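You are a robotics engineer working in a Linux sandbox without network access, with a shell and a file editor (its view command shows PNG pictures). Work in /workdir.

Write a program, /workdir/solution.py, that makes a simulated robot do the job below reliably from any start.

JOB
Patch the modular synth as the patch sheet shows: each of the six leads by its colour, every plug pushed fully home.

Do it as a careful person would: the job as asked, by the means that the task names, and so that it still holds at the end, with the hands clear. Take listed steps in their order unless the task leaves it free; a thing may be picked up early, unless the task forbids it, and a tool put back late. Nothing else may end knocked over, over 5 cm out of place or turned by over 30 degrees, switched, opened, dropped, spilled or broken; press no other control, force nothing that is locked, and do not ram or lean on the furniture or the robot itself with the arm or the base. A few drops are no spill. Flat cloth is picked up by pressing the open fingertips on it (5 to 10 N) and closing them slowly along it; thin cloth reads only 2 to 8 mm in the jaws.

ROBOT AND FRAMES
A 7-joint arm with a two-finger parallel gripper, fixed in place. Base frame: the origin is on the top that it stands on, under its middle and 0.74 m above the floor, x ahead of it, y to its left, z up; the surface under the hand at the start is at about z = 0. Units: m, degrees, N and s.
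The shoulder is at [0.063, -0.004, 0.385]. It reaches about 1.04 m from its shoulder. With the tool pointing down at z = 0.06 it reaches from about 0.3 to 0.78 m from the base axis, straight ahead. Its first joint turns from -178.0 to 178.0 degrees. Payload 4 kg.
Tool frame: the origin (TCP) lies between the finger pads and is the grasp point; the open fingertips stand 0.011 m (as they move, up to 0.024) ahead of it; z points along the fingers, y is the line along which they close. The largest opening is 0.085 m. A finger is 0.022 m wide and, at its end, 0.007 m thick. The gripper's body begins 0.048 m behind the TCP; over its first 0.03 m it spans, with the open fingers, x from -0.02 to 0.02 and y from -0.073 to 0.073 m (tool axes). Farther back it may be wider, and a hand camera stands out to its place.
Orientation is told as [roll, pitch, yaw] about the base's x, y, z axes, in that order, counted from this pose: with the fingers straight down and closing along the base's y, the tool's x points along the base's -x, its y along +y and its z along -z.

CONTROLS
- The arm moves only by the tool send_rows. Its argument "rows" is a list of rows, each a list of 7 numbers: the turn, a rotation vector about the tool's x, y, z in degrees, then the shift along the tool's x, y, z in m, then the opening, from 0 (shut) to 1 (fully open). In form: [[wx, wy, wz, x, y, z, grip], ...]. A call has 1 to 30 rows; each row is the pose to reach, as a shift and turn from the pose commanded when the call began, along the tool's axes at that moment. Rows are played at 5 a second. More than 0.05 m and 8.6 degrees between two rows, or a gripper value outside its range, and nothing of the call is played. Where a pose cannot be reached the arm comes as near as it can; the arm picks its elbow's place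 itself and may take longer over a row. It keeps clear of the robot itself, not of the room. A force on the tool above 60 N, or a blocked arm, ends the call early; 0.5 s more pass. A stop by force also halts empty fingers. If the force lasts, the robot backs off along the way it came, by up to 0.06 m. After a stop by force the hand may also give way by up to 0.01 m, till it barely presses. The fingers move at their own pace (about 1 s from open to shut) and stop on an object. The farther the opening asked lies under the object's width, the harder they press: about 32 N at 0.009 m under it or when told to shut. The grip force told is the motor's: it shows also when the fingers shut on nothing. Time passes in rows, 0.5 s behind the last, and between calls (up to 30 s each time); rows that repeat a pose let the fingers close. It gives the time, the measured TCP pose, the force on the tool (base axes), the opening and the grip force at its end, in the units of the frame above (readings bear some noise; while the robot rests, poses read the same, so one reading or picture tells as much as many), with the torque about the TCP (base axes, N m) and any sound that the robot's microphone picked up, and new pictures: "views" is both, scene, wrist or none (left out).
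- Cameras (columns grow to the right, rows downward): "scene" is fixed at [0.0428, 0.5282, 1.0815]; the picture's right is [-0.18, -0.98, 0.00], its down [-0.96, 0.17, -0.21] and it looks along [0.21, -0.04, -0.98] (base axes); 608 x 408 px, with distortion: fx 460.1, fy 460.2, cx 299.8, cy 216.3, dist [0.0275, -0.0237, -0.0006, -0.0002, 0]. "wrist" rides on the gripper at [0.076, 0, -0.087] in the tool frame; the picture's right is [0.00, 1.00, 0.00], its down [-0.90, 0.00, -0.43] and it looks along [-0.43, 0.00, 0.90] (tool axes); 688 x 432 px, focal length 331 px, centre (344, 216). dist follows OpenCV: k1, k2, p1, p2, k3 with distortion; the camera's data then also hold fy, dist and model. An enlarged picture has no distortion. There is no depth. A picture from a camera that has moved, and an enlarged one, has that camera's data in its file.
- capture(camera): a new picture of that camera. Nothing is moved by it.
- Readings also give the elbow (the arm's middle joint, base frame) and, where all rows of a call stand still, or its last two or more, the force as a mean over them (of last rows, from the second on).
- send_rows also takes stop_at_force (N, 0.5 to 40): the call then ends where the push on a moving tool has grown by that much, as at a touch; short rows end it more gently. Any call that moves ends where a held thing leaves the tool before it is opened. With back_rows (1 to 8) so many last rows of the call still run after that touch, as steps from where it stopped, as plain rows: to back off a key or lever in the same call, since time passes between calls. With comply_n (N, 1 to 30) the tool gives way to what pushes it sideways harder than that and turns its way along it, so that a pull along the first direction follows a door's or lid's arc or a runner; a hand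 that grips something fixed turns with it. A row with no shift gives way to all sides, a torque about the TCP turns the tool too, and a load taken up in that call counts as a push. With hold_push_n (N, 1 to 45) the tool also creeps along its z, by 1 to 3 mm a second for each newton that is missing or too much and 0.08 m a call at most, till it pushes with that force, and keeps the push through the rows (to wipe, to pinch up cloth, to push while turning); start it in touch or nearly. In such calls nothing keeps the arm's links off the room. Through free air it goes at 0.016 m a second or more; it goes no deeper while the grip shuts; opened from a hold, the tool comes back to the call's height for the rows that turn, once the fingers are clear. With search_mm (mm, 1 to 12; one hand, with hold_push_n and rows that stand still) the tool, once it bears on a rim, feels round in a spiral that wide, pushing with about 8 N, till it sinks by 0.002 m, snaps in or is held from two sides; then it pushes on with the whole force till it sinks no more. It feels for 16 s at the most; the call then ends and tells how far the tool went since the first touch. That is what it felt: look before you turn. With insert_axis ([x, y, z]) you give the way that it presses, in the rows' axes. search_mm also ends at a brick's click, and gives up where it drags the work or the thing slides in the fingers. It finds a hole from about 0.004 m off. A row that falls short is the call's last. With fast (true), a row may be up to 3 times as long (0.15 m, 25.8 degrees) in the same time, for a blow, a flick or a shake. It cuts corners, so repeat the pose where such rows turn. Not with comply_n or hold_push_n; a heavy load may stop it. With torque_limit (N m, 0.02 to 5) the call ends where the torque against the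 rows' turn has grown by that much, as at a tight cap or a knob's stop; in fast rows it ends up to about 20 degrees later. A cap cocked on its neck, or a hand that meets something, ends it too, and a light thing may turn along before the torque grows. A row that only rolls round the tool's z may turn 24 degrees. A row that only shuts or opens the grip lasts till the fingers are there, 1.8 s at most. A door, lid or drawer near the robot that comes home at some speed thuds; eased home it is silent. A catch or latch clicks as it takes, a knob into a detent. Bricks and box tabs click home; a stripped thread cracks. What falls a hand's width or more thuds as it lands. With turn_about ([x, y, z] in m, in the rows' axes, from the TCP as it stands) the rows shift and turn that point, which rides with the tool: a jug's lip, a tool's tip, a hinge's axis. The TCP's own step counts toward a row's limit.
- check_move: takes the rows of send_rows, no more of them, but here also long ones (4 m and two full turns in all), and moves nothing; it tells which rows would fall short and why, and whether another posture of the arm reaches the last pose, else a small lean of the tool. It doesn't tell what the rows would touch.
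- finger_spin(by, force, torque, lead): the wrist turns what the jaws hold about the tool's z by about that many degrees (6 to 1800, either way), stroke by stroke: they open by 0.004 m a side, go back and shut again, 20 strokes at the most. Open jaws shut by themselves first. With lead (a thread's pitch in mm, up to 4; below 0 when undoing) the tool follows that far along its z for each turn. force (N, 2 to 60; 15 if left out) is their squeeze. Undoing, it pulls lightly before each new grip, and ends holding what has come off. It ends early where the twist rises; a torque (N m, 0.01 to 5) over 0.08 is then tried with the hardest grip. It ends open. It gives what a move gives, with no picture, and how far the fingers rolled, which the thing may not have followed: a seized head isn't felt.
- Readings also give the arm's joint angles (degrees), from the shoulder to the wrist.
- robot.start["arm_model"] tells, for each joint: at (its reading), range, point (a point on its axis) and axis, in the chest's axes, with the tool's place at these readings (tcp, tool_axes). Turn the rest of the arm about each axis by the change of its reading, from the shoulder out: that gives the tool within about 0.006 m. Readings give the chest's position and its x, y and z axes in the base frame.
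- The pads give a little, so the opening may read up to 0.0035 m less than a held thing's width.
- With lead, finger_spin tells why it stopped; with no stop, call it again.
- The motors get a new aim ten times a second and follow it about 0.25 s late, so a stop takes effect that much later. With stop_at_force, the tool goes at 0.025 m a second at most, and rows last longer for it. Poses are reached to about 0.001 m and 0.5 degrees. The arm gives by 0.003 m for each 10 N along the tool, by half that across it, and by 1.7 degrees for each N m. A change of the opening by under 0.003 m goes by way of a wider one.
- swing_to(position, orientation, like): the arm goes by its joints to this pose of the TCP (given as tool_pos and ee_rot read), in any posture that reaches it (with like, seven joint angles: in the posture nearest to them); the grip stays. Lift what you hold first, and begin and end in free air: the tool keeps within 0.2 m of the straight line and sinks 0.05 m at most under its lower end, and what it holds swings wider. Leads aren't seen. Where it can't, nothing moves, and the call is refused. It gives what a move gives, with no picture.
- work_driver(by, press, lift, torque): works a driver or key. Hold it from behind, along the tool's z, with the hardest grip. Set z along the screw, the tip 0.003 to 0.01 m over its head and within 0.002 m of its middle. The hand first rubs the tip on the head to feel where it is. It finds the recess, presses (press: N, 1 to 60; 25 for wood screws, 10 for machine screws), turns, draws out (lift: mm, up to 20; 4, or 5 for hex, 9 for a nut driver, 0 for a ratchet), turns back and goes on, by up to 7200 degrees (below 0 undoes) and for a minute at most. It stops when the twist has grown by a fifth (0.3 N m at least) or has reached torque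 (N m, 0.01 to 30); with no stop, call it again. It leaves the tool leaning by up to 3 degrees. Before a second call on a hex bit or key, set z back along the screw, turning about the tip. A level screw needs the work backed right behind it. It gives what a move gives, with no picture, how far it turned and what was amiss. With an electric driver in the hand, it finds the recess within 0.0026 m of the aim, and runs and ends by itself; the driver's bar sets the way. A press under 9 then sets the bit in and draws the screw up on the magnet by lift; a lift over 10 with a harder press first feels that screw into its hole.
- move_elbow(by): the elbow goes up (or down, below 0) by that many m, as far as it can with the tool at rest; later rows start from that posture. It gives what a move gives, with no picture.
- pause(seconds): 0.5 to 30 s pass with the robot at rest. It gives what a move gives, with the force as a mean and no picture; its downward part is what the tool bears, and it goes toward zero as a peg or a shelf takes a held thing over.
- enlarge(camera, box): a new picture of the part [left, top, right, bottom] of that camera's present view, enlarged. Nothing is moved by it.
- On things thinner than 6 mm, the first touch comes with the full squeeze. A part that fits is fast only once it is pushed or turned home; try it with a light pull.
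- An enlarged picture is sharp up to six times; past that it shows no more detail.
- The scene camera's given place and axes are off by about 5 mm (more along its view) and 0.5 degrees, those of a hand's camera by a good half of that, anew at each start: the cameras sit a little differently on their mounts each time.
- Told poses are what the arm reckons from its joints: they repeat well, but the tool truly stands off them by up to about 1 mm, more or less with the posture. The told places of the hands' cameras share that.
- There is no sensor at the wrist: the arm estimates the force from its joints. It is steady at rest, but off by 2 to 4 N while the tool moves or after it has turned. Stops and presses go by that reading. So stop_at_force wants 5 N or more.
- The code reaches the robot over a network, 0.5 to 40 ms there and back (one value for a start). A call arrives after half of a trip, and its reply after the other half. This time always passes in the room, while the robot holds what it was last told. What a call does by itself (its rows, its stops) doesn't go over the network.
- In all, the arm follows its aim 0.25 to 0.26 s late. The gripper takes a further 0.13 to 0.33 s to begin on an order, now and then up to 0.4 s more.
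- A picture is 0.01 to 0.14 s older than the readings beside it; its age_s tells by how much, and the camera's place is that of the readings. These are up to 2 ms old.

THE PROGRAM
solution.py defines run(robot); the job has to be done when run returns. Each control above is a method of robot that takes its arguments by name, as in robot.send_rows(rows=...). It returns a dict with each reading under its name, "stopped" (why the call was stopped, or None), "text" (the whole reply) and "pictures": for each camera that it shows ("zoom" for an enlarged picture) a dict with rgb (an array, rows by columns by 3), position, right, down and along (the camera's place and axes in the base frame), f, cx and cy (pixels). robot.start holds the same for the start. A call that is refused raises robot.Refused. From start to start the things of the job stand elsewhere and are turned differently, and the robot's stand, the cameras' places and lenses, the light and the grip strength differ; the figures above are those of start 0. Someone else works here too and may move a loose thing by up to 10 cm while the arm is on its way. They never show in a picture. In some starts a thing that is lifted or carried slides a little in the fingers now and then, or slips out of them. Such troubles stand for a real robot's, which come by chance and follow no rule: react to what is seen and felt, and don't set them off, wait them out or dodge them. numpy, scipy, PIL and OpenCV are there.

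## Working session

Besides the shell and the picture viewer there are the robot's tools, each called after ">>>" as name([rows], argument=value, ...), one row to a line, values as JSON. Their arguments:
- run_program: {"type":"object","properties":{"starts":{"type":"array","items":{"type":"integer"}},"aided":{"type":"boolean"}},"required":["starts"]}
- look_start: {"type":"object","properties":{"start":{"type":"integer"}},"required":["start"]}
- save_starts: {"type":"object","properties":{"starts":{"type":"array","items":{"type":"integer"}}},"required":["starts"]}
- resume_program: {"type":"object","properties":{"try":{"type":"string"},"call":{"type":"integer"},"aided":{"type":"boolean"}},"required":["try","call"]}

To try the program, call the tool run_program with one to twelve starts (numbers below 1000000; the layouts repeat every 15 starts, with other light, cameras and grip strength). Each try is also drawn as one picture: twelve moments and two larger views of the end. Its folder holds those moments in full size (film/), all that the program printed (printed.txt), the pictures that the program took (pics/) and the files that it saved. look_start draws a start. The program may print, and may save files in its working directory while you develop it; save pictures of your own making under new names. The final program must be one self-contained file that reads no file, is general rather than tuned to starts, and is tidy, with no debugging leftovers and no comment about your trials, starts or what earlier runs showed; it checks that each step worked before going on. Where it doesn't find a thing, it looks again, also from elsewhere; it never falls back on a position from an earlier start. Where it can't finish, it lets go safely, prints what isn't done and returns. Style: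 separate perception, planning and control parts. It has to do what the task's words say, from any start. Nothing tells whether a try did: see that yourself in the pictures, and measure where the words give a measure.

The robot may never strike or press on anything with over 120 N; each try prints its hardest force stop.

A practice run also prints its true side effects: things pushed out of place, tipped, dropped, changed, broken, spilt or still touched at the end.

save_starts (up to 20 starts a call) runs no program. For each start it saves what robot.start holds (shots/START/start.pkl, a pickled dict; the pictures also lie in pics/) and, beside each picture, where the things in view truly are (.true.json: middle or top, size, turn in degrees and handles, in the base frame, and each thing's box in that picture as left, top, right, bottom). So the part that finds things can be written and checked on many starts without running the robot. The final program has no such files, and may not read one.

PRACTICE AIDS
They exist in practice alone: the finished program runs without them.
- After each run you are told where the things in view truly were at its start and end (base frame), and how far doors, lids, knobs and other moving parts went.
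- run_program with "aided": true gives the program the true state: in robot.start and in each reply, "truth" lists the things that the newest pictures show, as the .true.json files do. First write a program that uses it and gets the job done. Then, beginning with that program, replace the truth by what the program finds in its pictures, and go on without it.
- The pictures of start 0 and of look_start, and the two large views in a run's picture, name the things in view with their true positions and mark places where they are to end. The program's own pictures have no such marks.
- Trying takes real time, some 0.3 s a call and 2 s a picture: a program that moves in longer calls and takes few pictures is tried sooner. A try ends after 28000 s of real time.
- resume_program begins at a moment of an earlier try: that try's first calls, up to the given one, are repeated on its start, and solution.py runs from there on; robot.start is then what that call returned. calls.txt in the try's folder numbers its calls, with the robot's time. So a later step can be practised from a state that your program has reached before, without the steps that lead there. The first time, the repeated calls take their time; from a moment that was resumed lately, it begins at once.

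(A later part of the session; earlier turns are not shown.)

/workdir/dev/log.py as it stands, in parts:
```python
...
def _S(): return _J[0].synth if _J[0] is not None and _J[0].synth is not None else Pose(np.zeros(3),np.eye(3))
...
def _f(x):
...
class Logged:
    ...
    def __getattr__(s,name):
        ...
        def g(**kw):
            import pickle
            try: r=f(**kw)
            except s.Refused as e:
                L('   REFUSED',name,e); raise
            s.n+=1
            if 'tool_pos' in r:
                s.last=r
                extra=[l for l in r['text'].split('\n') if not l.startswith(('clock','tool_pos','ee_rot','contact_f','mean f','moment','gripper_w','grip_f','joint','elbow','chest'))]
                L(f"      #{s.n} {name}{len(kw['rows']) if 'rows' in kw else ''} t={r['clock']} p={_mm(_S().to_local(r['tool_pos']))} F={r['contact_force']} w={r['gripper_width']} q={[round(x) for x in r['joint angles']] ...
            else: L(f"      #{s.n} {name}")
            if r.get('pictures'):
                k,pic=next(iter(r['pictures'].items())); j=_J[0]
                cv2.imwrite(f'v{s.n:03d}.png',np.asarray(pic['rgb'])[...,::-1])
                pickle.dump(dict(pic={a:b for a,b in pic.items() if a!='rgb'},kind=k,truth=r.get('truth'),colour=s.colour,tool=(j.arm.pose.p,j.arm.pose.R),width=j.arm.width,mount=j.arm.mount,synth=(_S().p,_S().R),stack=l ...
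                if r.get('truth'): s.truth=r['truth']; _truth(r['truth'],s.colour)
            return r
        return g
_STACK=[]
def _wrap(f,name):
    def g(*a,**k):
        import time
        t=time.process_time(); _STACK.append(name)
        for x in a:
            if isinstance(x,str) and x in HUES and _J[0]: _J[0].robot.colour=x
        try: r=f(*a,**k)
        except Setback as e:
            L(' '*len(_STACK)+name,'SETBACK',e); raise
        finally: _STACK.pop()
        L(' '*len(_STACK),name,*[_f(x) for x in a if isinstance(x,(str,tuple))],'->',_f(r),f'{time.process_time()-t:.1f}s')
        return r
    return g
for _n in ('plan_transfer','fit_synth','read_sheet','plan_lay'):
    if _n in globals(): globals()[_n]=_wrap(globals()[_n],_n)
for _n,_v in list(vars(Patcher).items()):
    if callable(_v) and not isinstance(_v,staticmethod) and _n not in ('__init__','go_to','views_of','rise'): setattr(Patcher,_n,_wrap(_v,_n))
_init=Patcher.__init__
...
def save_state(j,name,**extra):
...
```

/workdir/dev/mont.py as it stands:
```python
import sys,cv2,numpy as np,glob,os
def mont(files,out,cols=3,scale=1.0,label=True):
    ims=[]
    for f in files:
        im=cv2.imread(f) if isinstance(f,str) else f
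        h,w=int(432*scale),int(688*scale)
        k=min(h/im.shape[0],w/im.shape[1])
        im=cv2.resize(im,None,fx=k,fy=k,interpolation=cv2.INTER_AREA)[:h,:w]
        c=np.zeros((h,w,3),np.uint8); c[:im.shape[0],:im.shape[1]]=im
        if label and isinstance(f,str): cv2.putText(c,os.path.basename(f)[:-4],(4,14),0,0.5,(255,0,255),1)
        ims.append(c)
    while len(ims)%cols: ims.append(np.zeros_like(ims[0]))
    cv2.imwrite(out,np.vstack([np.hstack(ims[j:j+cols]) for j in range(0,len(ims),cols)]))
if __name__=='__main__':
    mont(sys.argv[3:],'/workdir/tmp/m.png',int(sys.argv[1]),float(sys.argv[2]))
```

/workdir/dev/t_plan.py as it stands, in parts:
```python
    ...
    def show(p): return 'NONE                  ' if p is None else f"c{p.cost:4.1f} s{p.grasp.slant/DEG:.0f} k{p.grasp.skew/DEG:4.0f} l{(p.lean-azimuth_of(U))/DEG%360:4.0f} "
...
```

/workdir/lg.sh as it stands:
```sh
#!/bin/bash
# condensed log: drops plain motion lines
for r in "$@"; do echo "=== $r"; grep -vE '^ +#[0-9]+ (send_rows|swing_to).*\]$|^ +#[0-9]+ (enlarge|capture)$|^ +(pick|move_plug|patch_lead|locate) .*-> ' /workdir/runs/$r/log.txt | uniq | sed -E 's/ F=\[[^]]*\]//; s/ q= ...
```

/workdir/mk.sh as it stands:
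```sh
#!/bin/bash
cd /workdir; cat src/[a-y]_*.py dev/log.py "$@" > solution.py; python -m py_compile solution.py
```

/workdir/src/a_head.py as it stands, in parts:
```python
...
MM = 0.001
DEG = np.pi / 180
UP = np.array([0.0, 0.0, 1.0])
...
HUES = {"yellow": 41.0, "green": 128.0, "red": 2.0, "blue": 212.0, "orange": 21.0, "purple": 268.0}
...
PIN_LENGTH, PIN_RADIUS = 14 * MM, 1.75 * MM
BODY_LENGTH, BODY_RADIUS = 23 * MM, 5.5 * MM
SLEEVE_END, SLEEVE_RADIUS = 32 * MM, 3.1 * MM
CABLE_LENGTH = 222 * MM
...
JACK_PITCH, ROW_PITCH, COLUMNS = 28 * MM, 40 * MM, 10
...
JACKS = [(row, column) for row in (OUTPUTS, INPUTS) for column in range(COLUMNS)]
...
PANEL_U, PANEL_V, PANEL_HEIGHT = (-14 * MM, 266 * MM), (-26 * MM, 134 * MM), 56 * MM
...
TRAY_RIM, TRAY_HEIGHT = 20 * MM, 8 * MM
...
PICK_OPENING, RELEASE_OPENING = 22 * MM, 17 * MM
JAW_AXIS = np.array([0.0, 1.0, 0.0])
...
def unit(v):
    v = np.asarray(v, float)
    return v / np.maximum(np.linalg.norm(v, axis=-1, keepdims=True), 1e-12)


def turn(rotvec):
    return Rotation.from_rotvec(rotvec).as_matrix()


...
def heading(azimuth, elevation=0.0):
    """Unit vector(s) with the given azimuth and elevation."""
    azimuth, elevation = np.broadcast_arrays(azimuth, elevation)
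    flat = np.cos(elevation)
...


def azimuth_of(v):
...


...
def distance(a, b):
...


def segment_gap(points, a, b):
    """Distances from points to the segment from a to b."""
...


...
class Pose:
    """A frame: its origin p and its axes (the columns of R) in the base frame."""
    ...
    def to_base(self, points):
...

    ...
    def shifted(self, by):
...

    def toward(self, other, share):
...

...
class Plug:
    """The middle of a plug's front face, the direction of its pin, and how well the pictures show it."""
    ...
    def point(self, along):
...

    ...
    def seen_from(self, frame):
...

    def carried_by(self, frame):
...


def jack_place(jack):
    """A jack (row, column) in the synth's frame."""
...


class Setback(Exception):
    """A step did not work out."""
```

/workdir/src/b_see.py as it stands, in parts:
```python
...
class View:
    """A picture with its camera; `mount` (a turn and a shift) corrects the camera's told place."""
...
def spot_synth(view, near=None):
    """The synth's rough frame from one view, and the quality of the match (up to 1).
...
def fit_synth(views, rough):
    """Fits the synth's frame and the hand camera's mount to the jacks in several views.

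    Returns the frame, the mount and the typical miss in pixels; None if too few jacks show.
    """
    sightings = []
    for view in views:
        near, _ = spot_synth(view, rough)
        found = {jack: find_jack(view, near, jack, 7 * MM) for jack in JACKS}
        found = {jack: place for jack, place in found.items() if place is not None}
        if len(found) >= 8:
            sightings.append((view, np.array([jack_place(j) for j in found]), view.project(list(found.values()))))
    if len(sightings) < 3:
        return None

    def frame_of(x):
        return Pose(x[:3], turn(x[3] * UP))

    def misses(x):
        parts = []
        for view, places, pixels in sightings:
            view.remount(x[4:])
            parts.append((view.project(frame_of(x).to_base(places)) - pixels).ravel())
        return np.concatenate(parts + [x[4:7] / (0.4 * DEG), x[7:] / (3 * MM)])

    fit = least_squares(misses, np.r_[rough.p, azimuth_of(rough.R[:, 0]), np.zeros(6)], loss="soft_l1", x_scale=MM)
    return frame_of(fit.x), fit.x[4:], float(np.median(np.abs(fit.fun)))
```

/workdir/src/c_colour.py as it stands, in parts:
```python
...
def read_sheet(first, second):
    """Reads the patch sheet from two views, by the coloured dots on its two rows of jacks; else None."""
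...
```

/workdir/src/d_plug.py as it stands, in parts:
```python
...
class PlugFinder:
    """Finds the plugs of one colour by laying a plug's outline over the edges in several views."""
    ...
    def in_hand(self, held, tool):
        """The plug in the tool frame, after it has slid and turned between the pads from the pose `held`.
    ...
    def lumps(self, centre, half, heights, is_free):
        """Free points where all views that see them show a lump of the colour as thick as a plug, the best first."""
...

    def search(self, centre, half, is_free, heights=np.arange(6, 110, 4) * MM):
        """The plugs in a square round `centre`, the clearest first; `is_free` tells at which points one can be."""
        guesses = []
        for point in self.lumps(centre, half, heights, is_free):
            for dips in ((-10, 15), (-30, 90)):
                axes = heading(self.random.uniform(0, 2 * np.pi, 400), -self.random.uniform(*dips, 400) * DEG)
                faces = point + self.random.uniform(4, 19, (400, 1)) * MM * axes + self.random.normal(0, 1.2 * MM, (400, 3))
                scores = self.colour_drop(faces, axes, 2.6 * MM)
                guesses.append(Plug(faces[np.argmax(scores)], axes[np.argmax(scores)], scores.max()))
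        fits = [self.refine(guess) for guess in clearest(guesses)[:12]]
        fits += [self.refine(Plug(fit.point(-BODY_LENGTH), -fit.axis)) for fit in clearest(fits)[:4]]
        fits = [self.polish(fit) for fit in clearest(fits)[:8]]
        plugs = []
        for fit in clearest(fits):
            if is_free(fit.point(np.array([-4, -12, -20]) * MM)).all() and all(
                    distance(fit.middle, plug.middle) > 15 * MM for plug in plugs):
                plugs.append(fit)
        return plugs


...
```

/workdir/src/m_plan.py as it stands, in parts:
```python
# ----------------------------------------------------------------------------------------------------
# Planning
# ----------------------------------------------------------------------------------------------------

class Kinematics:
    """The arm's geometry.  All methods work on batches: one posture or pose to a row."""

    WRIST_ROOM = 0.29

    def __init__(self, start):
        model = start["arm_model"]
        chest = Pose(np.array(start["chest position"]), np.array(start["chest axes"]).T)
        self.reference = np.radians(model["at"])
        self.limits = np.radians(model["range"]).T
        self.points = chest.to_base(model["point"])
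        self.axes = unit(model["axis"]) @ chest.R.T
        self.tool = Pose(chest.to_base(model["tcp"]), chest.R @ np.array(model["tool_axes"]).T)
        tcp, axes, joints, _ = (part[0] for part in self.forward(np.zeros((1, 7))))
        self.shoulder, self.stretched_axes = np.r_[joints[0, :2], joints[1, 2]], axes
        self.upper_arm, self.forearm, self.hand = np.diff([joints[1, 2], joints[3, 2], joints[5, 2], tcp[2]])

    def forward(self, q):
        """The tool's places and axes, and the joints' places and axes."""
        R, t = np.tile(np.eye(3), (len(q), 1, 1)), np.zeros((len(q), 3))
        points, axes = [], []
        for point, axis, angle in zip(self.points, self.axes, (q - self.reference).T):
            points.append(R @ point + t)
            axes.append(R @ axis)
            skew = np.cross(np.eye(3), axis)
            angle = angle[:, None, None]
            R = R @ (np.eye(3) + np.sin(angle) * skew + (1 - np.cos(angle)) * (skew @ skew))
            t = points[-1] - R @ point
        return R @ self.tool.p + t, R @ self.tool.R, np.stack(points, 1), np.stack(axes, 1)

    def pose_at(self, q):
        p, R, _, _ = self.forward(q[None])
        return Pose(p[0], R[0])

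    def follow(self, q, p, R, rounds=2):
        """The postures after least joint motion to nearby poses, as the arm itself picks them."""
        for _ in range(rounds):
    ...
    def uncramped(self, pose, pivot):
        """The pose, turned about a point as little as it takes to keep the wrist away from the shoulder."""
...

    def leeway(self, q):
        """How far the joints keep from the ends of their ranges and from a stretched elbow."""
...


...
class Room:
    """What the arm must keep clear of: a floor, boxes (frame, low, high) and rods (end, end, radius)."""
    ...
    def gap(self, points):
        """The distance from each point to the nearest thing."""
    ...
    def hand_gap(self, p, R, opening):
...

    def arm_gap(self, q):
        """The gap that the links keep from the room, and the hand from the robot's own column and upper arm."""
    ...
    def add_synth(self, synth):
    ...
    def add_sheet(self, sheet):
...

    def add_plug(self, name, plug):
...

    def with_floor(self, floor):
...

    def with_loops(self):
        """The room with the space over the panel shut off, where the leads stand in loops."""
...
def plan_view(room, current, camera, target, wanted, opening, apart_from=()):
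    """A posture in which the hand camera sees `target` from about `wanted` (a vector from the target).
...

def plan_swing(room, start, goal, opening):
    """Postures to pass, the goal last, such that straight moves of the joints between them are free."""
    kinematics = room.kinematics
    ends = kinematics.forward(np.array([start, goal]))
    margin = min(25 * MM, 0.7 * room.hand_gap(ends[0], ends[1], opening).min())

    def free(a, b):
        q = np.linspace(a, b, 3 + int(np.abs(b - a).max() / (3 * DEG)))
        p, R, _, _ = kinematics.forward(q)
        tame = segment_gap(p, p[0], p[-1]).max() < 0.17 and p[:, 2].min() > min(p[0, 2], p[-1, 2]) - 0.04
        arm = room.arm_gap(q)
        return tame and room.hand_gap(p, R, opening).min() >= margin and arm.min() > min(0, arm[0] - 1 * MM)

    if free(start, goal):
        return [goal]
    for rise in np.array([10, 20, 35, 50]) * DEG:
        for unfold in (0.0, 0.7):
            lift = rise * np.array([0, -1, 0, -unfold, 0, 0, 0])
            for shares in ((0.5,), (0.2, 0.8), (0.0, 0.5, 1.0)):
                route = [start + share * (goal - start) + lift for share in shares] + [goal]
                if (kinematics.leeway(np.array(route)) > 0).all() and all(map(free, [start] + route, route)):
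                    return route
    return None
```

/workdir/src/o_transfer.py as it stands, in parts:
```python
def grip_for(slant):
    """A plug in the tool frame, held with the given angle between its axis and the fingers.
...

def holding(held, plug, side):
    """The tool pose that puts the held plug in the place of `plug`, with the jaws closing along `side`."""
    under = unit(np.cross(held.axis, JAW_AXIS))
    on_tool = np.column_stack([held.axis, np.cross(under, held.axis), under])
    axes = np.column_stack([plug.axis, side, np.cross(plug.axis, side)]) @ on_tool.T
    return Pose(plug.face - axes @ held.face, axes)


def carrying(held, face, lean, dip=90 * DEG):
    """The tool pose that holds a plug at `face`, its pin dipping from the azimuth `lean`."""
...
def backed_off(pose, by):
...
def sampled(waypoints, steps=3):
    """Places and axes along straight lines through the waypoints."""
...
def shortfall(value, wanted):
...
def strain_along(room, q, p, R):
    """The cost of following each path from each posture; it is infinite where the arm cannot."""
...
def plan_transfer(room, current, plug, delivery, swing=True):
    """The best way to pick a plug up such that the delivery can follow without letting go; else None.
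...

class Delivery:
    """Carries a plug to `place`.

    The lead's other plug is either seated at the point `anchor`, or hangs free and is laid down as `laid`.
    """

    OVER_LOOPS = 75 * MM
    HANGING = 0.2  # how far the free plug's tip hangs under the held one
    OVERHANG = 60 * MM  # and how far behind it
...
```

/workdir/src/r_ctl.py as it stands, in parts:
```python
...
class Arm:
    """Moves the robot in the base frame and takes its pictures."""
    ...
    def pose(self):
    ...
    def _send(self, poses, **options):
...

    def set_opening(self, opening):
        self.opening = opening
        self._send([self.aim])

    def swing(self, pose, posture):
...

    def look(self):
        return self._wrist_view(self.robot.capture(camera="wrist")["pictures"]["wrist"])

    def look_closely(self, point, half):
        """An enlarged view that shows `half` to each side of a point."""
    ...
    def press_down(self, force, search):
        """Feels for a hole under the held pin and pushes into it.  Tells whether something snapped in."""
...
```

```bash
cd /workdir && python - <<'E'
s=open('src/m_plan.py').read()
a=s.index('def plan_swing')
s=s[:a]+'''def plan_swing(room, start, goal, opening):
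    """Postures to pass, the goal last, such that straight moves of the joints between them are free; else None."""
    kinematics = room.kinematics
    ends = kinematics.forward(np.array([start, goal]))
    hand_margin = min(25 * MM, room.hand_gap(ends[0], ends[1], opening).min() - 5 * MM)
    arm_margin = min(0.0, room.arm_gap(start[None])[0] - 1 * MM)

    def postures(a, b):
        return np.linspace(a, b, 3 + int(np.abs(b - a).max() / (3 * DEG)))

    def free(a, b):
        p, R, _, _ = kinematics.forward(postures(a, b))
        return room.hand_gap(p, R, opening).min() > hand_margin and room.arm_gap(postures(a, b)).min() > arm_margin

    def nearly_straight(a, b):
        p = kinematics.forward(postures(a, b))[0]
        if segment_gap(p, p[0], p[-1]).max() < 0.17 and p[:, 2].min() > min(p[0, 2], p[-1, 2]) - 0.04:
            return [b]
        return nearly_straight(a, (a + b) / 2) + nearly_straight((a + b) / 2, b)

    detours = [[]]
    for rise, unfold, shares in itertools.product((10, 20, 35, 50), (0.0, 0.7), ((0.5,), (0.2, 0.8), (0.0, 0.5, 1.0))):
        lift = rise * DEG * np.array([0, -1, 0, -unfold, 0, 0, 0])
        detours.append([start + share * (goal - start) + lift for share in shares])
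    scatter = np.random.default_rng(0).normal(size=(300, 7)) * np.linspace(15, 60, 300)[:, None] * DEG
    for detour in detours + [[(start + goal) / 2 + offset] for offset in scatter]:
        route = [start, *detour, goal]
        if (kinematics.leeway(np.array(route[1:])) > 0).all() and all(map(free, route, route[1:])):
            return [q for a, b in zip(route, route[1:]) for q in nearly_straight(a, b)]
    return None


'''
open('src/m_plan.py','w').write(s)

s=open('src/o_transfer.py').read()
a=s.index('class Delivery')
s=s[:a]+'''def plan_lean(room, current, held, delivery):
    """The best way for the hand to lean at the end, now that it holds the plug as `held`; else None."""
    start = room.kinematics.pose_at(current)
    low_room = room.with_floor(min(room.floor, delivery.place[2] - 12 * MM))
    leans = delivery.leans(low_room, grip_for(slant_of(held)))
    if not leans:
        return None
    p, R = map(np.array, zip(*[sampled([start] + delivery.route(room.kinematics, held, start, lean)) for lean, _ in leans]))
    costs = strain_along(room, np.tile(current, (len(p), 1)), p, R) + [cost for _, cost in leans]
    return leans[np.argmin(costs)][0] if np.isfinite(costs.min()) else None


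class Delivery:
    """Carries a plug to `place`, where the hand had best lean toward the azimuth `facing`.

    The lead's other plug is either seated at the point `anchor`, or hangs free and touches down at `landing`.
    """

    OVER_LOOPS = 75 * MM
    HANGING = 0.205  # how far the free plug's tip hangs under the held plug
    OVERHANG = 45 * MM  # and how far behind it

    def __init__(self, synth, place, facing, anchor, landing):
        self.synth, self.place, self.facing, self.anchor, self.landing = synth, place, facing, anchor, landing

    def route(self, kinematics, held, start, lean):
        """The tool's poses from `start` to just over the place."""
        plug, ending = held.carried_by(start), self.ending(held, lean)
        if self.anchor is not None:
            lift = max(self.synth.p[2] + 0.6 * self.OVER_LOOPS - plug.face[2], 0)
            lifted = start.shifted(lift * UP + 0.1 * (self.anchor - plug.face) * [1, 1, 0])
            poses = [lifted.toward(ending[0], share) for share in (0, 0.25, 0.5, 0.75)]
        else:
            height, dip = self.synth.p[2] + self.OVER_LOOPS + self.HANGING, 90 * DEG - slant_of(held)
            over_landing = self.landing + self.OVERHANG * heading(self.facing - 15 * DEG)
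            lifted = Pose(start.p, start.R @ turn(-max(0, 0.75 * dip + np.arcsin(plug.axis[2])) * JAW_AXIS))
            lifted = lifted.shifted((height - held.carried_by(lifted).face[2]) * UP - 0.1 * plug.axis * [1, 1, 0])
            high = carrying(held, np.r_[over_landing[:2], height], self.facing, dip)
            touch = carrying(held, over_landing + self.HANGING * UP, self.facing, dip)
            poses = [start.toward(lifted, 0.5), lifted, lifted.toward(high, 0.5), high, touch]
        return [kinematics.uncramped(pose, pose.to_base(held.face)) for pose in poses + ending[:1]] + ending[1:]


class Insertion(Delivery):
    """Carries a plug to a jack, upright.  A free other plug is laid out to the left, pointing left."""

    SLANTS, SLANT_COST = np.array([30, 34, 38, 43, 48, 54, 60]) * DEG, 8
    HOVER = PIN_LENGTH + 6 * MM

    def __init__(self, synth, jack, anchor):
        u = jack_place(jack)[0] - self.HANGING
        landing = synth.to_base([u, ROW_PITCH + 15 * MM, 0.0 if u > PANEL_U[0] - 30 * MM else TRAY_HEIGHT - PANEL_HEIGHT])
        facing = azimuth_of(synth.R[:, 1]) + (-30 if anchor is None else 45) * DEG
        super().__init__(synth, synth.to_base(jack_place(jack)), facing, anchor, landing)
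        self.jack = jack

    def leans(self, room, held):
        """The ways that the hand can lean at the jack, each with its cost."""
        offsets = np.arange(-165, 181, 15) * DEG
        poses = [carrying(held, self.place + 3 * MM * UP, self.facing + offset) for offset in offsets]
        gaps = room.hand_gap(np.array([q.p for q in poses]), np.array([q.R for q in poses]), RELEASE_OPENING)
        costs = offsets ** 2 + 3 * shortfall(gaps, 6 * MM)
        return [(self.facing + offsets[k], costs[k]) for k in np.argsort(costs) if gaps[k] > 0][:8]

    def ending(self, held, lean):
        return [carrying(held, self.place + height * UP, lean) for height in (self.OVER_LOOPS, self.HOVER)]


class Placement(Delivery):
    """Lays a plug down anew, about as `plug`, when it cannot be picked up at a slant fit for plugging."""

    SLANTS, SLANT_COST = np.array([80, 70, 90, 60, 100, 50, 110, 40, 120, 30]) * DEG, 2

    def __init__(self, synth, plug, anchor):
        landing = plug.point(-CABLE_LENGTH - SLEEVE_END) - BODY_RADIUS * UP
        super().__init__(synth, plug.face, azimuth_of(plug.axis), anchor, landing)

    def leans(self, room, held):
        """The headings that the plug may get, each with its cost."""
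        return [(self.facing + offset, offset ** 2) for offset in np.array([0, -25, 25, -50]) * DEG]

    def ending(self, held, lean):
        over = np.r_[self.place[:2], self.synth.p[2] + 0.6 * self.OVER_LOOPS]
        return [carrying(held, face, lean, 0.0) for face in (over, self.place + 4 * MM * UP)]


'''
s=s.replace('''def holding(held''','''def slant_of(held):
    return np.arctan2(held.axis[0], held.axis[2])


def holding(held''')
open('src/o_transfer.py','w').write(s)

open('src/t_job.py','w').write('''# ----------------------------------------------------------------------------------------------------
# The job
# ----------------------------------------------------------------------------------------------------

class Patcher:
    """Does the job step by step, and keeps what is known about the scene."""

    MOST_TRIES = 8
    CLEAR_SYNTH, CLEAR_PLUG = 0.53, 0.22  # the least scores that count as a sighting

    def __init__(self, robot):
        self.robot = robot
        self.arm = Arm(robot)
        self.kinematics = Kinematics(robot.start)
        self.room = Room(self.kinematics)
        self.synth = None
        self.patch = {}  # the two jacks of each colour
        self.first_seen = {}  # a plug of each colour as it lay at first
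        self.sighted = {}  # loose plugs of each colour that were seen and not touched since
        self.expected = {}  # where a loose plug of each colour should be
        self.seated = set()  # the jacks that hold their plug

    # Getting about and looking

    def go_to(self, posture):
        route = plan_swing(self.room.with_loops(), self.arm.posture, posture, self.arm.opening)
        return bool(route) and all(self.arm.swing(self.kinematics.pose_at(q), q) for q in route)

    def move(self, waypoints, **options):
        if not self.arm.move(waypoints, **options):
            raise Setback(f"a move was stopped ({self.arm.reading['stopped']})")

    def rise(self, back=0.0):
        """Draws the hand back along its fingers, and then up over the leads."""
        clear = backed_off(self.arm.aim, back)
        high = clear.shifted(max(Room.CRUISE_HEIGHT - clear.p[2], 0) * UP)
        self.arm.move([self.kinematics.uncramped(pose, pose.p) for pose in (clear, high)], speed=0.12)

    def views_of(self, target, lines, half=None):
        """Pictures of a point from about the given vectors, as far as the arm can take them."""
        arm, views = self.arm, []
        for line in lines:
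            taken = [view.camera.p - target for view in views]
            posture = plan_view(self.room.with_loops(), arm.posture, arm.camera, target, line, arm.opening, taken)
            if posture is not None and self.go_to(posture):
                views.append(arm.look_closely(target, half) if half else arm.look())
        return views

    # The survey

    def survey(self):
        self.move([self.arm.aim.shifted(max(Room.UNSURVEYED_HEIGHT + 0.05 - self.arm.aim.p[2], 0) * UP)], opening=PICK_OPENING)
        rough = self.find_synth()
        self.room.add_synth(rough)
        sheet = self.find_sheet(rough)
        self.room.add_sheet(sheet)
        self.room.floor = Room.CLUTTER_HEIGHT
        self.synth, self.arm.mount = self.measure_synth(rough)
        self.room.add_synth(self.synth)
        self.patch = sheet.patch
        self.find_leads()

    def find_synth(self):
        """The synth's rough frame, from the first pictures or else from looks all over the table."""
        views = [View(picture) for picture in self.robot.start["pictures"].values()]
        for azimuth in np.array([0, 45, -45, 90, -90, 0]) * DEG:
            for view in views:
                rough, score = spot_synth(view)
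                if score > self.CLEAR_SYNTH:
                    return rough
            views = self.views_of(0.4 * heading(azimuth), [0.55 * UP]) + [self.arm.overview()]
        raise Setback("the synth was not found")

    def find_sheet(self, synth):
        """Reads the patch sheet; it is sought behind the synth, and then farther to the sides."""
        views = []
        for target in [(0.03, 0.36), (0.1, 0.33), (-0.08, 0.38), (0.35, 0.3), (-0.35, 0.3)]:
            lines = np.array([(-0.1, -0.25, 0.38), (0.1, -0.25, 0.38)]) @ synth.R.T
            for view in self.views_of(synth.to_base([*target, 0.08]), lines):
                for other in views:
                    sheet = read_sheet(other, view) if distance(other.camera.p, view.camera.p) > 0.1 else None
                    if sheet:
                        return sheet
                views.append(view)
        raise Setback("the patch sheet could not be read")

    def measure_synth(self, rough):
        """The synth's exact frame, and the correction of the hand camera's mount."""
        views = []
        for lines in [(0, 0, 1), (0, 0.7, 1), (-0.7, 0, 1)], [(0.5, 0.5, 1), (-0.5, 0.5, 1)], [(0.6, 0, 1), (0, -0.4, 1)]:
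            middle = rough.to_base(np.mean([jack_place(jack) for jack in JACKS], axis=0))
            views += self.views_of(middle, 0.25 * unit(lines) @ rough.R.T)
            rough, _ = max([(rough, self.CLEAR_SYNTH), *map(spot_synth, views[-3:])], key=lambda found: found[1])
            fit = fit_synth(views, rough)
            if fit:
                return fit
        raise Setback("the synth's jacks could not be measured")

    def find_leads(self):
        centre = self.synth.to_base([-0.2, 0.17, TRAY_HEIGHT - PANEL_HEIGHT])
        views = self.views_of(centre, 0.3 * unit([(0.25, 0, 1), (-0.25, 0, 1)]) @ self.synth.R.T)
        for colour in HUES:
            self.sighted[colour] = self.plugs_in(views, colour, centre, 0.2, 24 * MM)
            self.expected[colour] = centre

    # Finding a loose plug

    def plugs_in(self, views, colour, centre, half, top=0.11):
        """The loose plugs of a colour that show well in a square round `centre`, the clearest first."""
        if len(views) < 2:
            return []
        room = self.room.with_floor(0.0)
        plugs = PlugFinder(views, colour).search(centre, half, top, lambda points: room.gap(points) > 0)
        return [plug for plug in plugs if plug.score > self.CLEAR_PLUG]

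    def locate(self, colour):
        """Loose plugs of a colour; they are sought where they should be, and then ever farther away."""
        expected = self.expected[colour]
        tiles = self.synth.to_base([(u, v, -0.03) for u in (-0.36, -0.14, 0.08, 0.3) for v in (-0.05, 0.17)])
        tiles = sorted(tiles, key=lambda tile: distance(tile, expected))
        for centre, half, lines in [(expected, 0.11, [(0.3, 0.3, 1), (-0.3, 0.3, 1)])] + [
                (tile, 0.14, [(0, 0.4, 1), (0, -0.15, 1)]) for tile in tiles]:
            plugs = self.plugs_in(self.views_of(centre, 0.25 * unit(lines) @ self.synth.R.T, half), colour, centre, half)
            if plugs:
                return plugs
        raise Setback(f"no loose {colour} plug was found")

    def look_at_plug(self, colour, plug, grasp):
        """The plug as it lies now, from close by."""
        views = []
        for lookout in grasp.lookouts:
            self.move([lookout], opening=grasp.opening)
            views.append(self.arm.look_closely(plug.middle, 50 * MM))
        plugs = self.plugs_in(views, colour, plug.middle, 40 * MM)
        if not plugs:
            raise Setback(f"the {colour} plug is not where it was")
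        return plugs[0]

    def look_at_grip(self, colour, held):
        """The plug in the tool frame as the jaws now hold it."""
        arm = self.arm
        if 9 * MM < arm.width < 12.5 * MM:
            view = arm.look_closely(arm.pose.to_base(held.middle), 35 * MM)
            held = PlugFinder([view], colour).in_hand(held, arm.pose)
            if held.score > 0.8 * self.CLEAR_PLUG:
                return held
        raise Setback(f"the jaws do not hold the {colour} plug well")

    # Handling a plug

    def pick(self, colour, plug, plan, delivery):
        """Grips the plug and lifts it a little.  Returns it in the tool frame, and the lean for the delivery."""
        arm = self.arm
        if not self.go_to(plan.posture):
            raise Setback(f"the arm found no way to the {colour} plug")
        plug = self.look_at_plug(colour, plug, plan.grasp)
        plan = plan_transfer(self.room, arm.posture, plug, delivery, swing=False)
        if plan is None:
            self.sighted[colour] = [plug]
            raise Setback(f"the {colour} plug needs another posture")
        grasp = plan.grasp
        self.first_seen.setdefault(colour, plug)
        self.move([grasp.over], speed=0.12, opening=grasp.opening)
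        arm.move([grasp.pose.shifted(-0.7 * MM * UP)], speed=0.025, stop_at_force=12)
        arm.relax()
        held = grasp.held.carried_by(grasp.pose).seen_from(arm.pose)
        arm.set_opening(0.0)
        self.move([grasp.over], speed=0.1)
        held = self.look_at_grip(colour, held)
        lean = plan_lean(self.room, arm.posture, held, delivery)
        if lean is None:
            raise Setback(f"the {colour} plug sits badly in the jaws")
        return held, lean

    def insert(self, colour, held, delivery, lean):
        arm = self.arm
        for _ in range(3):
            held = self.look_at_grip(colour, held)
            self.move([carrying(held, delivery.place + (PIN_LENGTH + 3 * MM) * UP, lean)], speed=0.05)
            snapped = arm.press_down(15, 4 * MM)
            held = self.look_at_grip(colour, held)
            proud = held.carried_by(arm.pose).face[2] - delivery.place[2]
            if snapped or proud < 1 * MM:
                self.seated.add(delivery.jack)
                self.room.add_plug(delivery.jack, Plug(delivery.place, -UP))
                arm.set_opening(RELEASE_OPENING)
                self.rise(55 * MM)
                return proud
            self.move([arm.aim.shifted((delivery.HOVER + 3 * MM - proud) * UP)], speed=0.04)
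        raise Setback(f"the {colour} plug did not go in")

    def set_down(self):
        arm = self.arm
        arm.move([arm.aim.shifted(-4 * MM * UP)], speed=0.025, stop_at_force=10)
        arm.set_opening(RELEASE_OPENING)
        self.rise()

    def move_plug(self, colour, jack, anchor):
        """Takes a loose plug of the lead to the jack, or else lays it down where that can be done next."""
        plugs = self.sighted.pop(colour, None) or self.locate(colour)
        insertion = Insertion(self.synth, jack, anchor)
        if anchor is None and colour in self.first_seen:
            resting = self.first_seen[colour]
        else:
            resting = Plug(insertion.landing + BODY_RADIUS * UP, self.synth.R @ heading(250 * DEG))
        for delivery in insertion, Placement(self.synth, resting, anchor):
            plans = [(plan_transfer(self.room, self.arm.posture, plug, delivery), plug) for plug in plugs[:2 - (anchor is not None)]]
            plans = [(plan, plug) for plan, plug in plans if plan]
            if plans:
                break
        else:
            raise Setback(f"no {colour} plug can be picked up")
        plan, plug = min(plans, key=lambda option: option[0].cost)
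        self.expected[colour] = plug.middle
        held, lean = self.pick(colour, plug, plan, delivery)
        self.move(delivery.route(self.kinematics, held, self.arm.aim, lean), speed=0.14, blend=4)
        if delivery is insertion:
            self.expected[colour] = delivery.place
            self.insert(colour, held, delivery, lean)
            self.expected[colour] = delivery.landing + 20 * MM * self.synth.R[:, 0]
        else:
            self.expected[colour] = delivery.place
            self.set_down()

    def patch_lead(self, colour):
        jacks = sorted(self.patch[colour], key=lambda jack: -jack[1])
        for _ in range(self.MOST_TRIES):
            free = [jack for jack in jacks if jack not in self.seated]
            anchors = [self.synth.to_base(jack_place(jack)) for jack in jacks if jack in self.seated]
            if not free:
                return
            try:
                self.move_plug(colour, free[0], anchors[0] if anchors else None)
            except Setback as setback:
                print("Setback:", setback)
                self.arm.set_opening(PICK_OPENING)
                self.rise()


''')
s=open('src/d_plug.py').read()
s=s.replace("def search(self, centre, half, is_free, heights=np.arange(6, 110, 4) * MM):","def search(self, centre, half, top, is_free):")
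s=s.replace("self.lumps(centre, half, heights, is_free)","self.lumps(centre, half, np.arange(6 * MM, top, 4 * MM), is_free)")
open('src/d_plug.py','w').write(s)
s=open('src/b_see.py').read()
s=s.replace("Returns the frame, the mount and the typical miss in pixels; None if too few jacks show.","Returns the frame and the mount; None if too few jacks show or they do not fit.")
s=s.replace("    if len(sightings) < 3:\n","    if len(sightings) < 3 or len({u for _, places, _ in sightings for u in places[:, 0]}) < COLUMNS:\n")
s=s.replace("return frame_of(fit.x), fit.x[4:], float(np.median(np.abs(fit.fun)))","return (frame_of(fit.x), fit.x[4:]) if np.median(np.abs(fit.fun)) < 0.5 else None")
open('src/b_see.py','w').write(s)
s=open('src/r_ctl.py').read()
s=s.replace('''    def set_opening(self''','''    def relax(self):
        """Takes the pose reached as the aim, so that the hand presses on nothing."""
        self._send([self.pose])

    def set_opening(self''')
s=s.replace('''    def look(self):''','''    def overview(self):
        return View(self.robot.capture(camera="scene")["pictures"]["scene"])

    def look(self):''')
open('src/r_ctl.py','w').write(s)
E
grep -n "fit_synth\|snap\|hold_push" -A0 runs/011_start0/log.txt runs/011_start1/log.txt | cut -c1-420; sed -n 1,30p runs/012_start0/log.txt | cut -c1-300; cat dev/e8.py
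```

```text
runs/011_start0/log.txt:14:  fit_synth -> [Pose[[0.2726 0.3032 0.0547] -90.4], [-0.0009  0.0018  0.0007  0.0005  0.0007  0.0021], 0.0751] 1.4s
--
runs/011_start0/log.txt:57:      #32 send_rows10 t=63.6 p=(233.1 54.1 29.1) F=[3.0, -5.7, -0.9] w=0.0106 q=[-26, 58, -34, 114, 17, 43, -47] the tool went since the first touch: [0.0009, -0.0004, -0.0063] heard: snap stopped in row 10: it sank and bears again, or is held from two sides; the commanded pose is now the measured one
--
runs/011_start0/log.txt:127:      #68 send_rows10 t=127.4 p=(186.3 14.6 38.6) F=[0.0, -4.4, 1.6] w=0.0095 q=[31, 51, 5, 111, -5, 51, 26] the tool went since the first touch: [0.0006, 0.0006, -0.0061] heard: snap stopped in row 10: it sank and bears again, or is held from two sides; the commanded pose is now the measured one
--
runs/011_start0/log.txt:157:      #87 send_rows10 t=166.8 p=(260.7 54.5 29.8) F=[2.3, -2.4, 0.1] w=0.0106 q=[-27, 57, -32, 114, 16, 45, -42] the tool went since the first touch: [0.0011, 0.0001, -0.0065] heard: snap stopped in row 10: it sank and bears again, or is held from two sides; the commanded pose is now the measured one
--
runs/011_start1/log.txt:13:  fit_synth -> [Pose[[0.2861 0.2116 0.0566] -91.9], [ 0.0033  0.0002 -0.0005 -0.0011 -0.0002 -0.0045], 0.0654] 1.4s
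--
runs/011_start1/log.txt:57:      #32 send_rows10 t=63.2 p=(231.7 54.4 28.2) F=[1.7, 1.2, 1.4] w=0.0108 q=[-52, 75, -63, 110, -131, -68, 112] the tool went since the first touch: [0.0008, -0.0001, -0.0129] heard: snap stopped in row 10: it sank and bears again, or is held from two sides; the commanded pose is now the measured one
      #110 enlarge
 look_at_grip purple -> Held[c(-2.6 0.2 27.6) pitch30.0 yaw0.0 s0.43] 0.1s
      #111 send_rows4 t=224.0 p=(134.6 8.2 50.6) F=[1.2, -0.2, -1.0] w=0.0106 q=[1, 72, -65, 108, -128, -78, 132]
      #112 enlarge
 look_at_grip purple -> Held[c(-2.7 0.8 27.5) pitch30.0 yaw1.0 s0.37] 0.1s
def run(robot):
    j,_=load_state(robot,'/workdir/runs/011_start0/state_purple.pkl'); S=j.synth; arm=j.arm
    arm.reading=robot.start; arm.aim=arm.pose; arm.opening=0.0; j.robot.n=109
    print(robot.start['text'])
    j.look_at_grip('purple',grip_for(30*DEG))
    arm.move([arm.aim.shifted(0.012*UP)],speed=0.03)
    j.look_at_grip('purple',grip_for(30*DEG))
    print([t['name'] for t in j.robot.truth])
```

```bash
cd /workdir && python - <<'E'
s=open('src/r_ctl.py').read()
a=s.index('    def relax'); b=s.index('    def set_opening')
s=s[:a]+s[b:]
open('src/r_ctl.py','w').write(s)
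s=open('src/t_job.py').read()
s=s.replace("        arm.relax()\n","")
s=s.replace("self.move([carrying(held, delivery.place + (PIN_LENGTH + 3 * MM) * UP, lean)], speed=0.05)","""sag = arm.aim.p - arm.pose.p
            self.move([carrying(held, delivery.place + (PIN_LENGTH + 3 * MM) * UP + sag, lean)], speed=0.05)""")
open('src/t_job.py','w').write(s)
s=open('dev/log.py').read()
s=s.replace("'plan_lay'","'plan_lean'")
s=s.replace("('__init__','go_to','views_of','rise')","('__init__','go_to','views_of','rise','move')")
s=s.replace("seated=set(j.seated))","seated=set(j.seated),held=_HELD[0])").replace("_STACK=[]","_STACK=[]; _HELD=[None]")
s=s.replace("            if isinstance(x,str) and x in HUES and _J[0]: _J[0].robot.colour=x\n","            if isinstance(x,str) and x in HUES and _J[0]: _J[0].robot.colour=x\n            if name=='look_at_grip' and isinstance(x,Plug): _HELD[0]=(x.face,x.axis)\n")
s=s.replace("_f(r),f'{time","_f((r-azimuth_of(_S().R[:,0]))/DEG%360 if name=='plan_lean' and r is not None else r),f'{time")
open('dev/log.py','w').write(s)
E
cat > dev/e7.py <<'E'
def run(robot):
    j=Patcher(robot); j.survey()
    for c in ('orange','purple','blue','red','green','yellow'):
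        save_state(j,c)
        j.MOST_TRIES=4
        j.patch_lead(c)
        j.robot.colour=None
        j.views_of(j.synth.to_base([0.15,0.02,0.03]),[0.3*unit(UP-0.5*j.synth.R[:,0])])
        if not set(j.patch[c])<=j.seated: break
E
./mk.sh dev/e7.py
```

```text
(no output)
```

>>> run_program(starts=[0,1], aided=true)

```text
start 0: the program ran to its end; ended at 288 s after 159 calls; force stops 0; side effects: none; picture: runs/014_start0/film.png
truly, at the start (base frame, m): yellow patch lead middle [0.293, 0.401, 0.012]; yellow patch plug middle [0.161, 0.417, 0.014], turned -97.0 degrees; yellow patch plug middle [0.425, 0.384, 0.014], turned -97.0 degrees; green patch lead middle [0.298, 0.44, 0.012]; green patch plug middle [0.166, 0.457, 0.014], turned -97.0 degrees; green patch plug middle [0.43, 0.424, 0.014], turned -97.0 degrees; red patch lead middle [0.303, 0.48, 0.012]; red patch plug middle [0.171, 0.497, 0.014], turned -97.0 degrees; red patch plug middle [0.435, 0.464, 0.014], turned -97.0 degrees; blue patch lead middle [0.308, 0.52, 0.012]; blue patch plug middle [0.176, 0.536, 0.014], turned -97.0 degrees; blue patch plug middle [0.44, 0.503, 0.014], turned -97.0 degrees; orange patch lead middle [0.313, 0.56, 0.012]; orange patch plug middle [0.181, 0.576, 0.014], turned -97.0 degrees; orange patch plug middle [0.445, 0.543, 0.014], turned -97.0 degrees; purple patch lead middle [0.318, 0.599, 0.012]
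truly, at the end (base frame, m): yellow patch lead middle [0.293, 0.401, 0.012]; yellow patch plug middle [0.161, 0.417, 0.014], turned -97.0 degrees; yellow patch plug middle [0.425, 0.384, 0.014], turned -97.0 degrees; green patch lead middle [0.298, 0.44, 0.012]; green patch plug middle [0.166, 0.457, 0.014], turned -97.0 degrees; green patch plug middle [0.43, 0.424, 0.014], turned -97.0 degrees; red patch lead middle [0.303, 0.48, 0.012]; red patch plug middle [0.171, 0.497, 0.014], turned -97.0 degrees; red patch plug middle [0.435, 0.464, 0.014], turned -97.0 degrees; blue patch lead middle [0.308, 0.52, 0.012]; blue patch plug middle [0.176, 0.536, 0.014], turned -97.0 degrees; blue patch plug middle [0.44, 0.503, 0.014], turned -97.0 degrees; orange patch lead middle [0.262, 0.09, 0.124]; orange patch plug middle [0.271, 0.107, 0.064], turned 159.0 degrees; orange patch plug middle [0.311, 0.078, 0.065], turned -110.0 degrees; purple patch lead middle [0.257, 0.111, 0.092]
Setback: the purple plug needs another posture
Setback: the jaws do not hold the purple plug well
Setback: no loose purple plug was found

start 1: the program crashed; ended at 46 s after 22 calls; force stops 0; side effects: none; picture: runs/014_start1/film.png
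truly, at the start (base frame, m): yellow patch lead middle [0.322, 0.339, 0.012]; yellow patch plug middle [0.189, 0.338, 0.014], turned -90.0 degrees; yellow patch plug middle [0.455, 0.34, 0.014], turned -90.0 degrees; green patch lead middle [0.322, 0.379, 0.012]; green patch plug middle [0.188, 0.378, 0.014], turned -90.0 degrees; green patch plug middle [0.454, 0.38, 0.014], turned -90.0 degrees; red patch lead middle [0.321, 0.419, 0.012]; red patch plug middle [0.188, 0.418, 0.014], turned -90.0 degrees; red patch plug middle [0.454, 0.42, 0.014], turned -90.0 degrees; blue patch lead middle [0.321, 0.459, 0.012]; blue patch plug middle [0.188, 0.458, 0.014], turned -90.0 degrees; blue patch plug middle [0.454, 0.46, 0.014], turned -90.0 degrees; orange patch lead middle [0.321, 0.499, 0.012]; orange patch plug middle [0.188, 0.498, 0.014], turned -90.0 degrees; orange patch plug middle [0.454, 0.5, 0.014], turned -90.0 degrees; purple patch lead middle [0.32, 0.539, 0.012]
truly, at the end (base frame, m): yellow patch lead middle [0.322, 0.339, 0.012]; yellow patch plug middle [0.189, 0.338, 0.014], turned -90.0 degrees; yellow patch plug middle [0.455, 0.34, 0.014], turned -90.0 degrees; green patch lead middle [0.322, 0.379, 0.012]; green patch plug middle [0.188, 0.378, 0.014], turned -90.0 degrees; green patch plug middle [0.454, 0.38, 0.014], turned -90.0 degrees; red patch lead middle [0.321, 0.419, 0.012]; red patch plug middle [0.188, 0.418, 0.014], turned -90.0 degrees; red patch plug middle [0.454, 0.42, 0.014], turned -90.0 degrees; blue patch lead middle [0.321, 0.459, 0.012]; blue patch plug middle [0.188, 0.458, 0.014], turned -90.0 degrees; blue patch plug middle [0.454, 0.46, 0.014], turned -90.0 degrees; orange patch lead middle [0.321, 0.499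, 0.012]; orange patch plug middle [0.188, 0.498, 0.014], turned -90.0 degrees; orange patch plug middle [0.454, 0.5, 0.014], turned -90.0 degrees; purple patch lead middle [0.32, 0.539, 0.012]
Traceback (most recent call last):
  File "solution.py", line 1539, in run
    j=Patcher(robot); j.survey()
                      ~~~~~~~~^^
  File "solution.py", line 1497, in g
    try: r=f(*a,**k)
           ~^^^^^^^^
  File "solution.py", line 1254, in survey
    sheet = self.find_sheet(rough)
  File "solution.py", line 1497, in g
    try: r=f(*a,**k)
           ~^^^^^^^^
  File "solution.py", line 1284, in find_sheet
    raise Setback("the patch sheet could not be read")
<run_path>.Setback: the patch sheet could not be read
```

```bash
cd /workdir; ./lg.sh 014_start0 | head -90; cd dev; python mont.py 3 0.9 ../runs/014_start1/v*.png
```

```text
=== 014_start0
 find_synth -> Pose[[0.2804 0.3028 0.056 ] -92.0]
 read_sheet -> Sheet[[0.5669 0.4524 0.089 ] 0.0389 {'yellow': ((0, 0), (1, 2)), 'green': ((0, 1), (1, 4)), 'red': ((0, 3), (1, 6)), 'blue': ((0, 4), (1, 7)), 'orange': ((0, 7), (1, 8)), 'pur
 find_sheet -> Sheet[[0.5669 0.4524 0.089 ] 0.0389 {'yellow': ((0, 0), (1, 2)), 'green': ((0, 1), (1, 4)), 'red': ((0, 3), (1, 6)), 'blue': ((0, 4), (1, 7)), 'orange': ((0, 7), (1, 8)), 'pur
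 fit_synth -> [Pose[[0.272  0.303  0.0551] -90.3], [-0.0024 -0.0002  0.0002  0.0009  0.0001  0.002 ]]
 measure_synth -> [Pose[[0.272  0.303  0.0551] -90.3], [-0.0024 -0.0002  0.0002  0.0009  0.0001  0.002 ]]
 plugs_in yellow -> [Plug[c(-81.6 152.4 -41.7) az82 dip2 s0.50]]
 plugs_in green -> [Plug[c(-121.4 157.2 -41.4) az83 dip-0 s0.42]]
 plugs_in red -> [Plug[c(-161.2 161.8 -41.3) az83 dip2 s0.45]]
 plugs_in blue -> [Plug[c(-200.9 166.5 -41.4) az83 dip-0 s0.48]]
 plugs_in orange -> [Plug[c(-240.7 171.2 -41.5) az83 dip-0 s0.49]]
 plugs_in purple -> [Plug[c(-280.4 175.8 -40.7) az84 dip2 s0.44]]
 find_leads -> None
 survey -> None
SAVED orange call 17
 plan_transfer -> Transfer[c1.1 slant30 skew0 lean60 [ 77  67 -22  65 -99 -85  49]]
 true orange c(-272.5 -92.5 -41.1) az83|263 dip0 
 true orange c(-240.9 171.7 -41.1) az83|263 dip0 
 true orange c(-272.5 -92.5 -41.1) az83|263 dip0 
 true orange c(-240.9 171.7 -41.1) az83|263 dip0 
 plugs_in orange -> [Plug[c(-239.6 176.0 -43.7) az84 dip0 s0.51]]
 look_at_plug orange -> Plug[c(-239.6 176.0 -43.7) az84 dip0 s0.51]
 plan_transfer -> Transfer[c0.5 slant30 skew0 lean60 [ 76  75 -18  79 -94 -79  28]]
 true orange c(-272.5 -92.5 -40.1) az83|263 dip0 
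 true orange c(-240.9 171.7 -23.1) az83|263 dip0 tool c(-4.6 -1.2 23.0) pitch30.4 yaw0.5
 look_at_grip orange -> Held[c(-5.7 -0.1 26.9) pitch32.7 yaw1.1 s0.41]
 plan_lean -> 60.0000
 true orange c(60.0 12.3 7.9) az154|334 dip17 
 true orange c(225.8 42.2 31.9) az70|250 dip88 tool c(-4.8 -0.1 22.9) pitch34.7 yaw0.7 | pitch30.7 yaw1.4
 look_at_grip orange -> Held[c(-6.1 0.2 26.4) pitch32.7 yaw0.8 s0.37]
 #33 send_rows10 t=67.7 p=(233.6 56.4 25.9) w=0.0106 : [0.0006, -0.0004, -0.0118] heard: snap stopped in row 10: it sank and bears again, or is held from two sides; the commanded pose is now
 true orange c(19.0 17.1 7.9) az168|348 dip16 
 true orange c(224.8 41.2 9.9) az71|251 dip86 tool c(-4.9 -0.1 23.2) pitch39.5 yaw-0.7 | pitch31.7 yaw0.8
 look_at_grip orange -> Held[c(-6.5 0.2 26.6) pitch27.8 yaw0.7 s0.20]
 insert orange -> -0.0008
 true orange c(19.0 16.1 5.9) az162|342 dip0 
 true orange c(224.8 40.2 9.9) az70|250 dip89 
 true orange c(19.0 16.1 5.9) az162|342 dip0 
 true orange c(224.8 40.2 9.9) az70|250 dip89 
 plugs_in orange -> [Plug[c(19.6 15.3 3.8) az164 dip0 s0.35]]
 plan_transfer -> Transfer[c2.6 slant30 skew20 lean135 [-52  69 -54 135 -15  26 123]]
 true orange c(19.0 16.1 5.9) az162|342 dip0 
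 plugs_in orange -> [Plug[c(17.8 16.9 5.8) az163 dip1 s0.52]]
 look_at_plug orange -> Plug[c(17.8 16.9 5.8) az163 dip1 s0.52]
 plan_transfer -> Transfer[c1.4 slant30 skew20 lean135 [-49  81 -50 129 -11  13 127]]
 true orange c(17.0 15.1 25.9) az2|182 dip0 tool c(-2.0 0.7 27.5) pitch31.0 yaw0.5
 look_at_grip orange -> Held[c(-0.9 0.7 28.9) pitch31.0 yaw1.0 s0.39]
 plan_lean -> 135.0000
 true orange c(196.1 -0.9 29.9) az158|338 dip89 tool c(-2.0 0.2 28.1) pitch29.9 yaw1.4 | pitch31.7 yaw0.6
 look_at_grip orange -> Held[c(-1.4 0.9 28.1) pitch30.8 yaw0.5 s0.45]
 #57 send_rows10 t=117.0 p=(183.8 12.5 30.9) w=0.0106 : [0.001, 0.0006, -0.0065] heard: snap stopped in row 10: it sank and bears again, or is held from two sides; the commanded pose is now 
 true orange c(196.0 1.1 8.9) az159|339 dip89 tool c(-2.0 0.4 27.6) pitch32.2 yaw0.8 | pitch34.0 yaw0.0
 true orange c(224.8 40.2 9.9) az70|250 dip89 tool c(2.4 48.5 23.1) pitch33.5 yaw1.3 | pitch32.7 yaw-0.5
 look_at_grip orange -> Held[c(-1.4 1.2 28.3) pitch30.3 yaw-0.6 s0.30]
 insert orange -> -0.0010
SAVED purple call 62
 plan_transfer -> Transfer[c1.0 slant30 skew0 lean60 [  81   69  -11   53   71   80 -121]]
 plugs_in purple -> [Plug[c(-280.2 176.8 -38.9) az83 dip1 s0.42]]
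 look_at_plug purple -> Plug[c(-280.2 176.8 -38.9) az83 dip1 s0.42]
 plan_transfer -> Transfer[c0.5 slant30 skew0 lean60 [  83   74   -6   71   74   69 -142]]
 look_at_grip purple -> Held[c(-2.0 0.4 26.9) pitch30.9 yaw0.2 s0.33]
 plan_lean -> 60.0000
 look_at_grip purple -> Held[c(-2.4 0.3 26.2) pitch31.0 yaw-0.9 s0.34]
 #77 send_rows10 t=157.0 p=(260.5 56.1 29.7) w=0.0106 : [0.0011, -0.0008, -0.013] heard: snap stopped in row 10: it sank and bears again, or is held from two sides; the commanded pose is now
 look_at_grip purple -> Held[c(-3.5 -0.3 28.2) pitch18.4 yaw2.7 s0.25]
 insert purple -> -0.0009
 plugs_in purple -> [Plug[c(106.0 -25.4 8.4) az140 dip19 s0.36]]
 plan_transfer -> Transfer[c10.6 slant60 skew-50 lean210 [ 53  18   0 129   3  33 -55]]
 plugs_in purple -> [Plug[c(106.3 -25.0 6.6) az140 dip18 s0.53]]
 look_at_plug purple -> Plug[c(106.3 -25.0 6.6) az140 dip18 s0.53]
 plan_transfer -> None
 pick SETBACK the purple plug needs another posture
 move_plug SETBACK the purple plug needs another posture
 plan_transfer -> Transfer[c10.9 slant60 skew50 lean210 [ -8  44 -84 135  52  55 -12]]
 plugs_in purple -> [Plug[c(105.2 -25.2 7.0) az139 dip18 s0.42]]
 look_at_plug purple -> Plug[c(105.2 -25.2 7.0) az139 dip18 s0.42]
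 plan_transfer -> Transfer[c10.7 slant60 skew50 lean210 [ -7  50 -72 130  61  52  -5]]
 look_at_grip purple -> Held[c(1.8 0.5 26.6) pitch51.2 yaw3.2 s0.29]
 plan_lean -> 120.0000
 look_at_grip purple -> Held[c(1.6 1.4 26.7) pitch49.9 yaw0.8 s0.37]
 #107 send_rows10 t=217.2 p=(130.0 16.4 33.4) w=0.0 : [0.0007, 0.0004, -0.0036] stopped in row 8: the held thing left the tool; the commanded pose is now the measured one
 look_at_grip SETBACK the jaws do not hold the purple plug well
 insert SETBACK the jaws do not hold the purple plug well
 move_plug SETBACK the jaws do not hold the purple plug well
 plugs_in purple -> []
 REFUSED swing_to it found no way there; nothing moved
 plugs_in purple -> []
 plugs_in purple -> []
 plugs_in purple -> []
 plugs_in purple -> []
```

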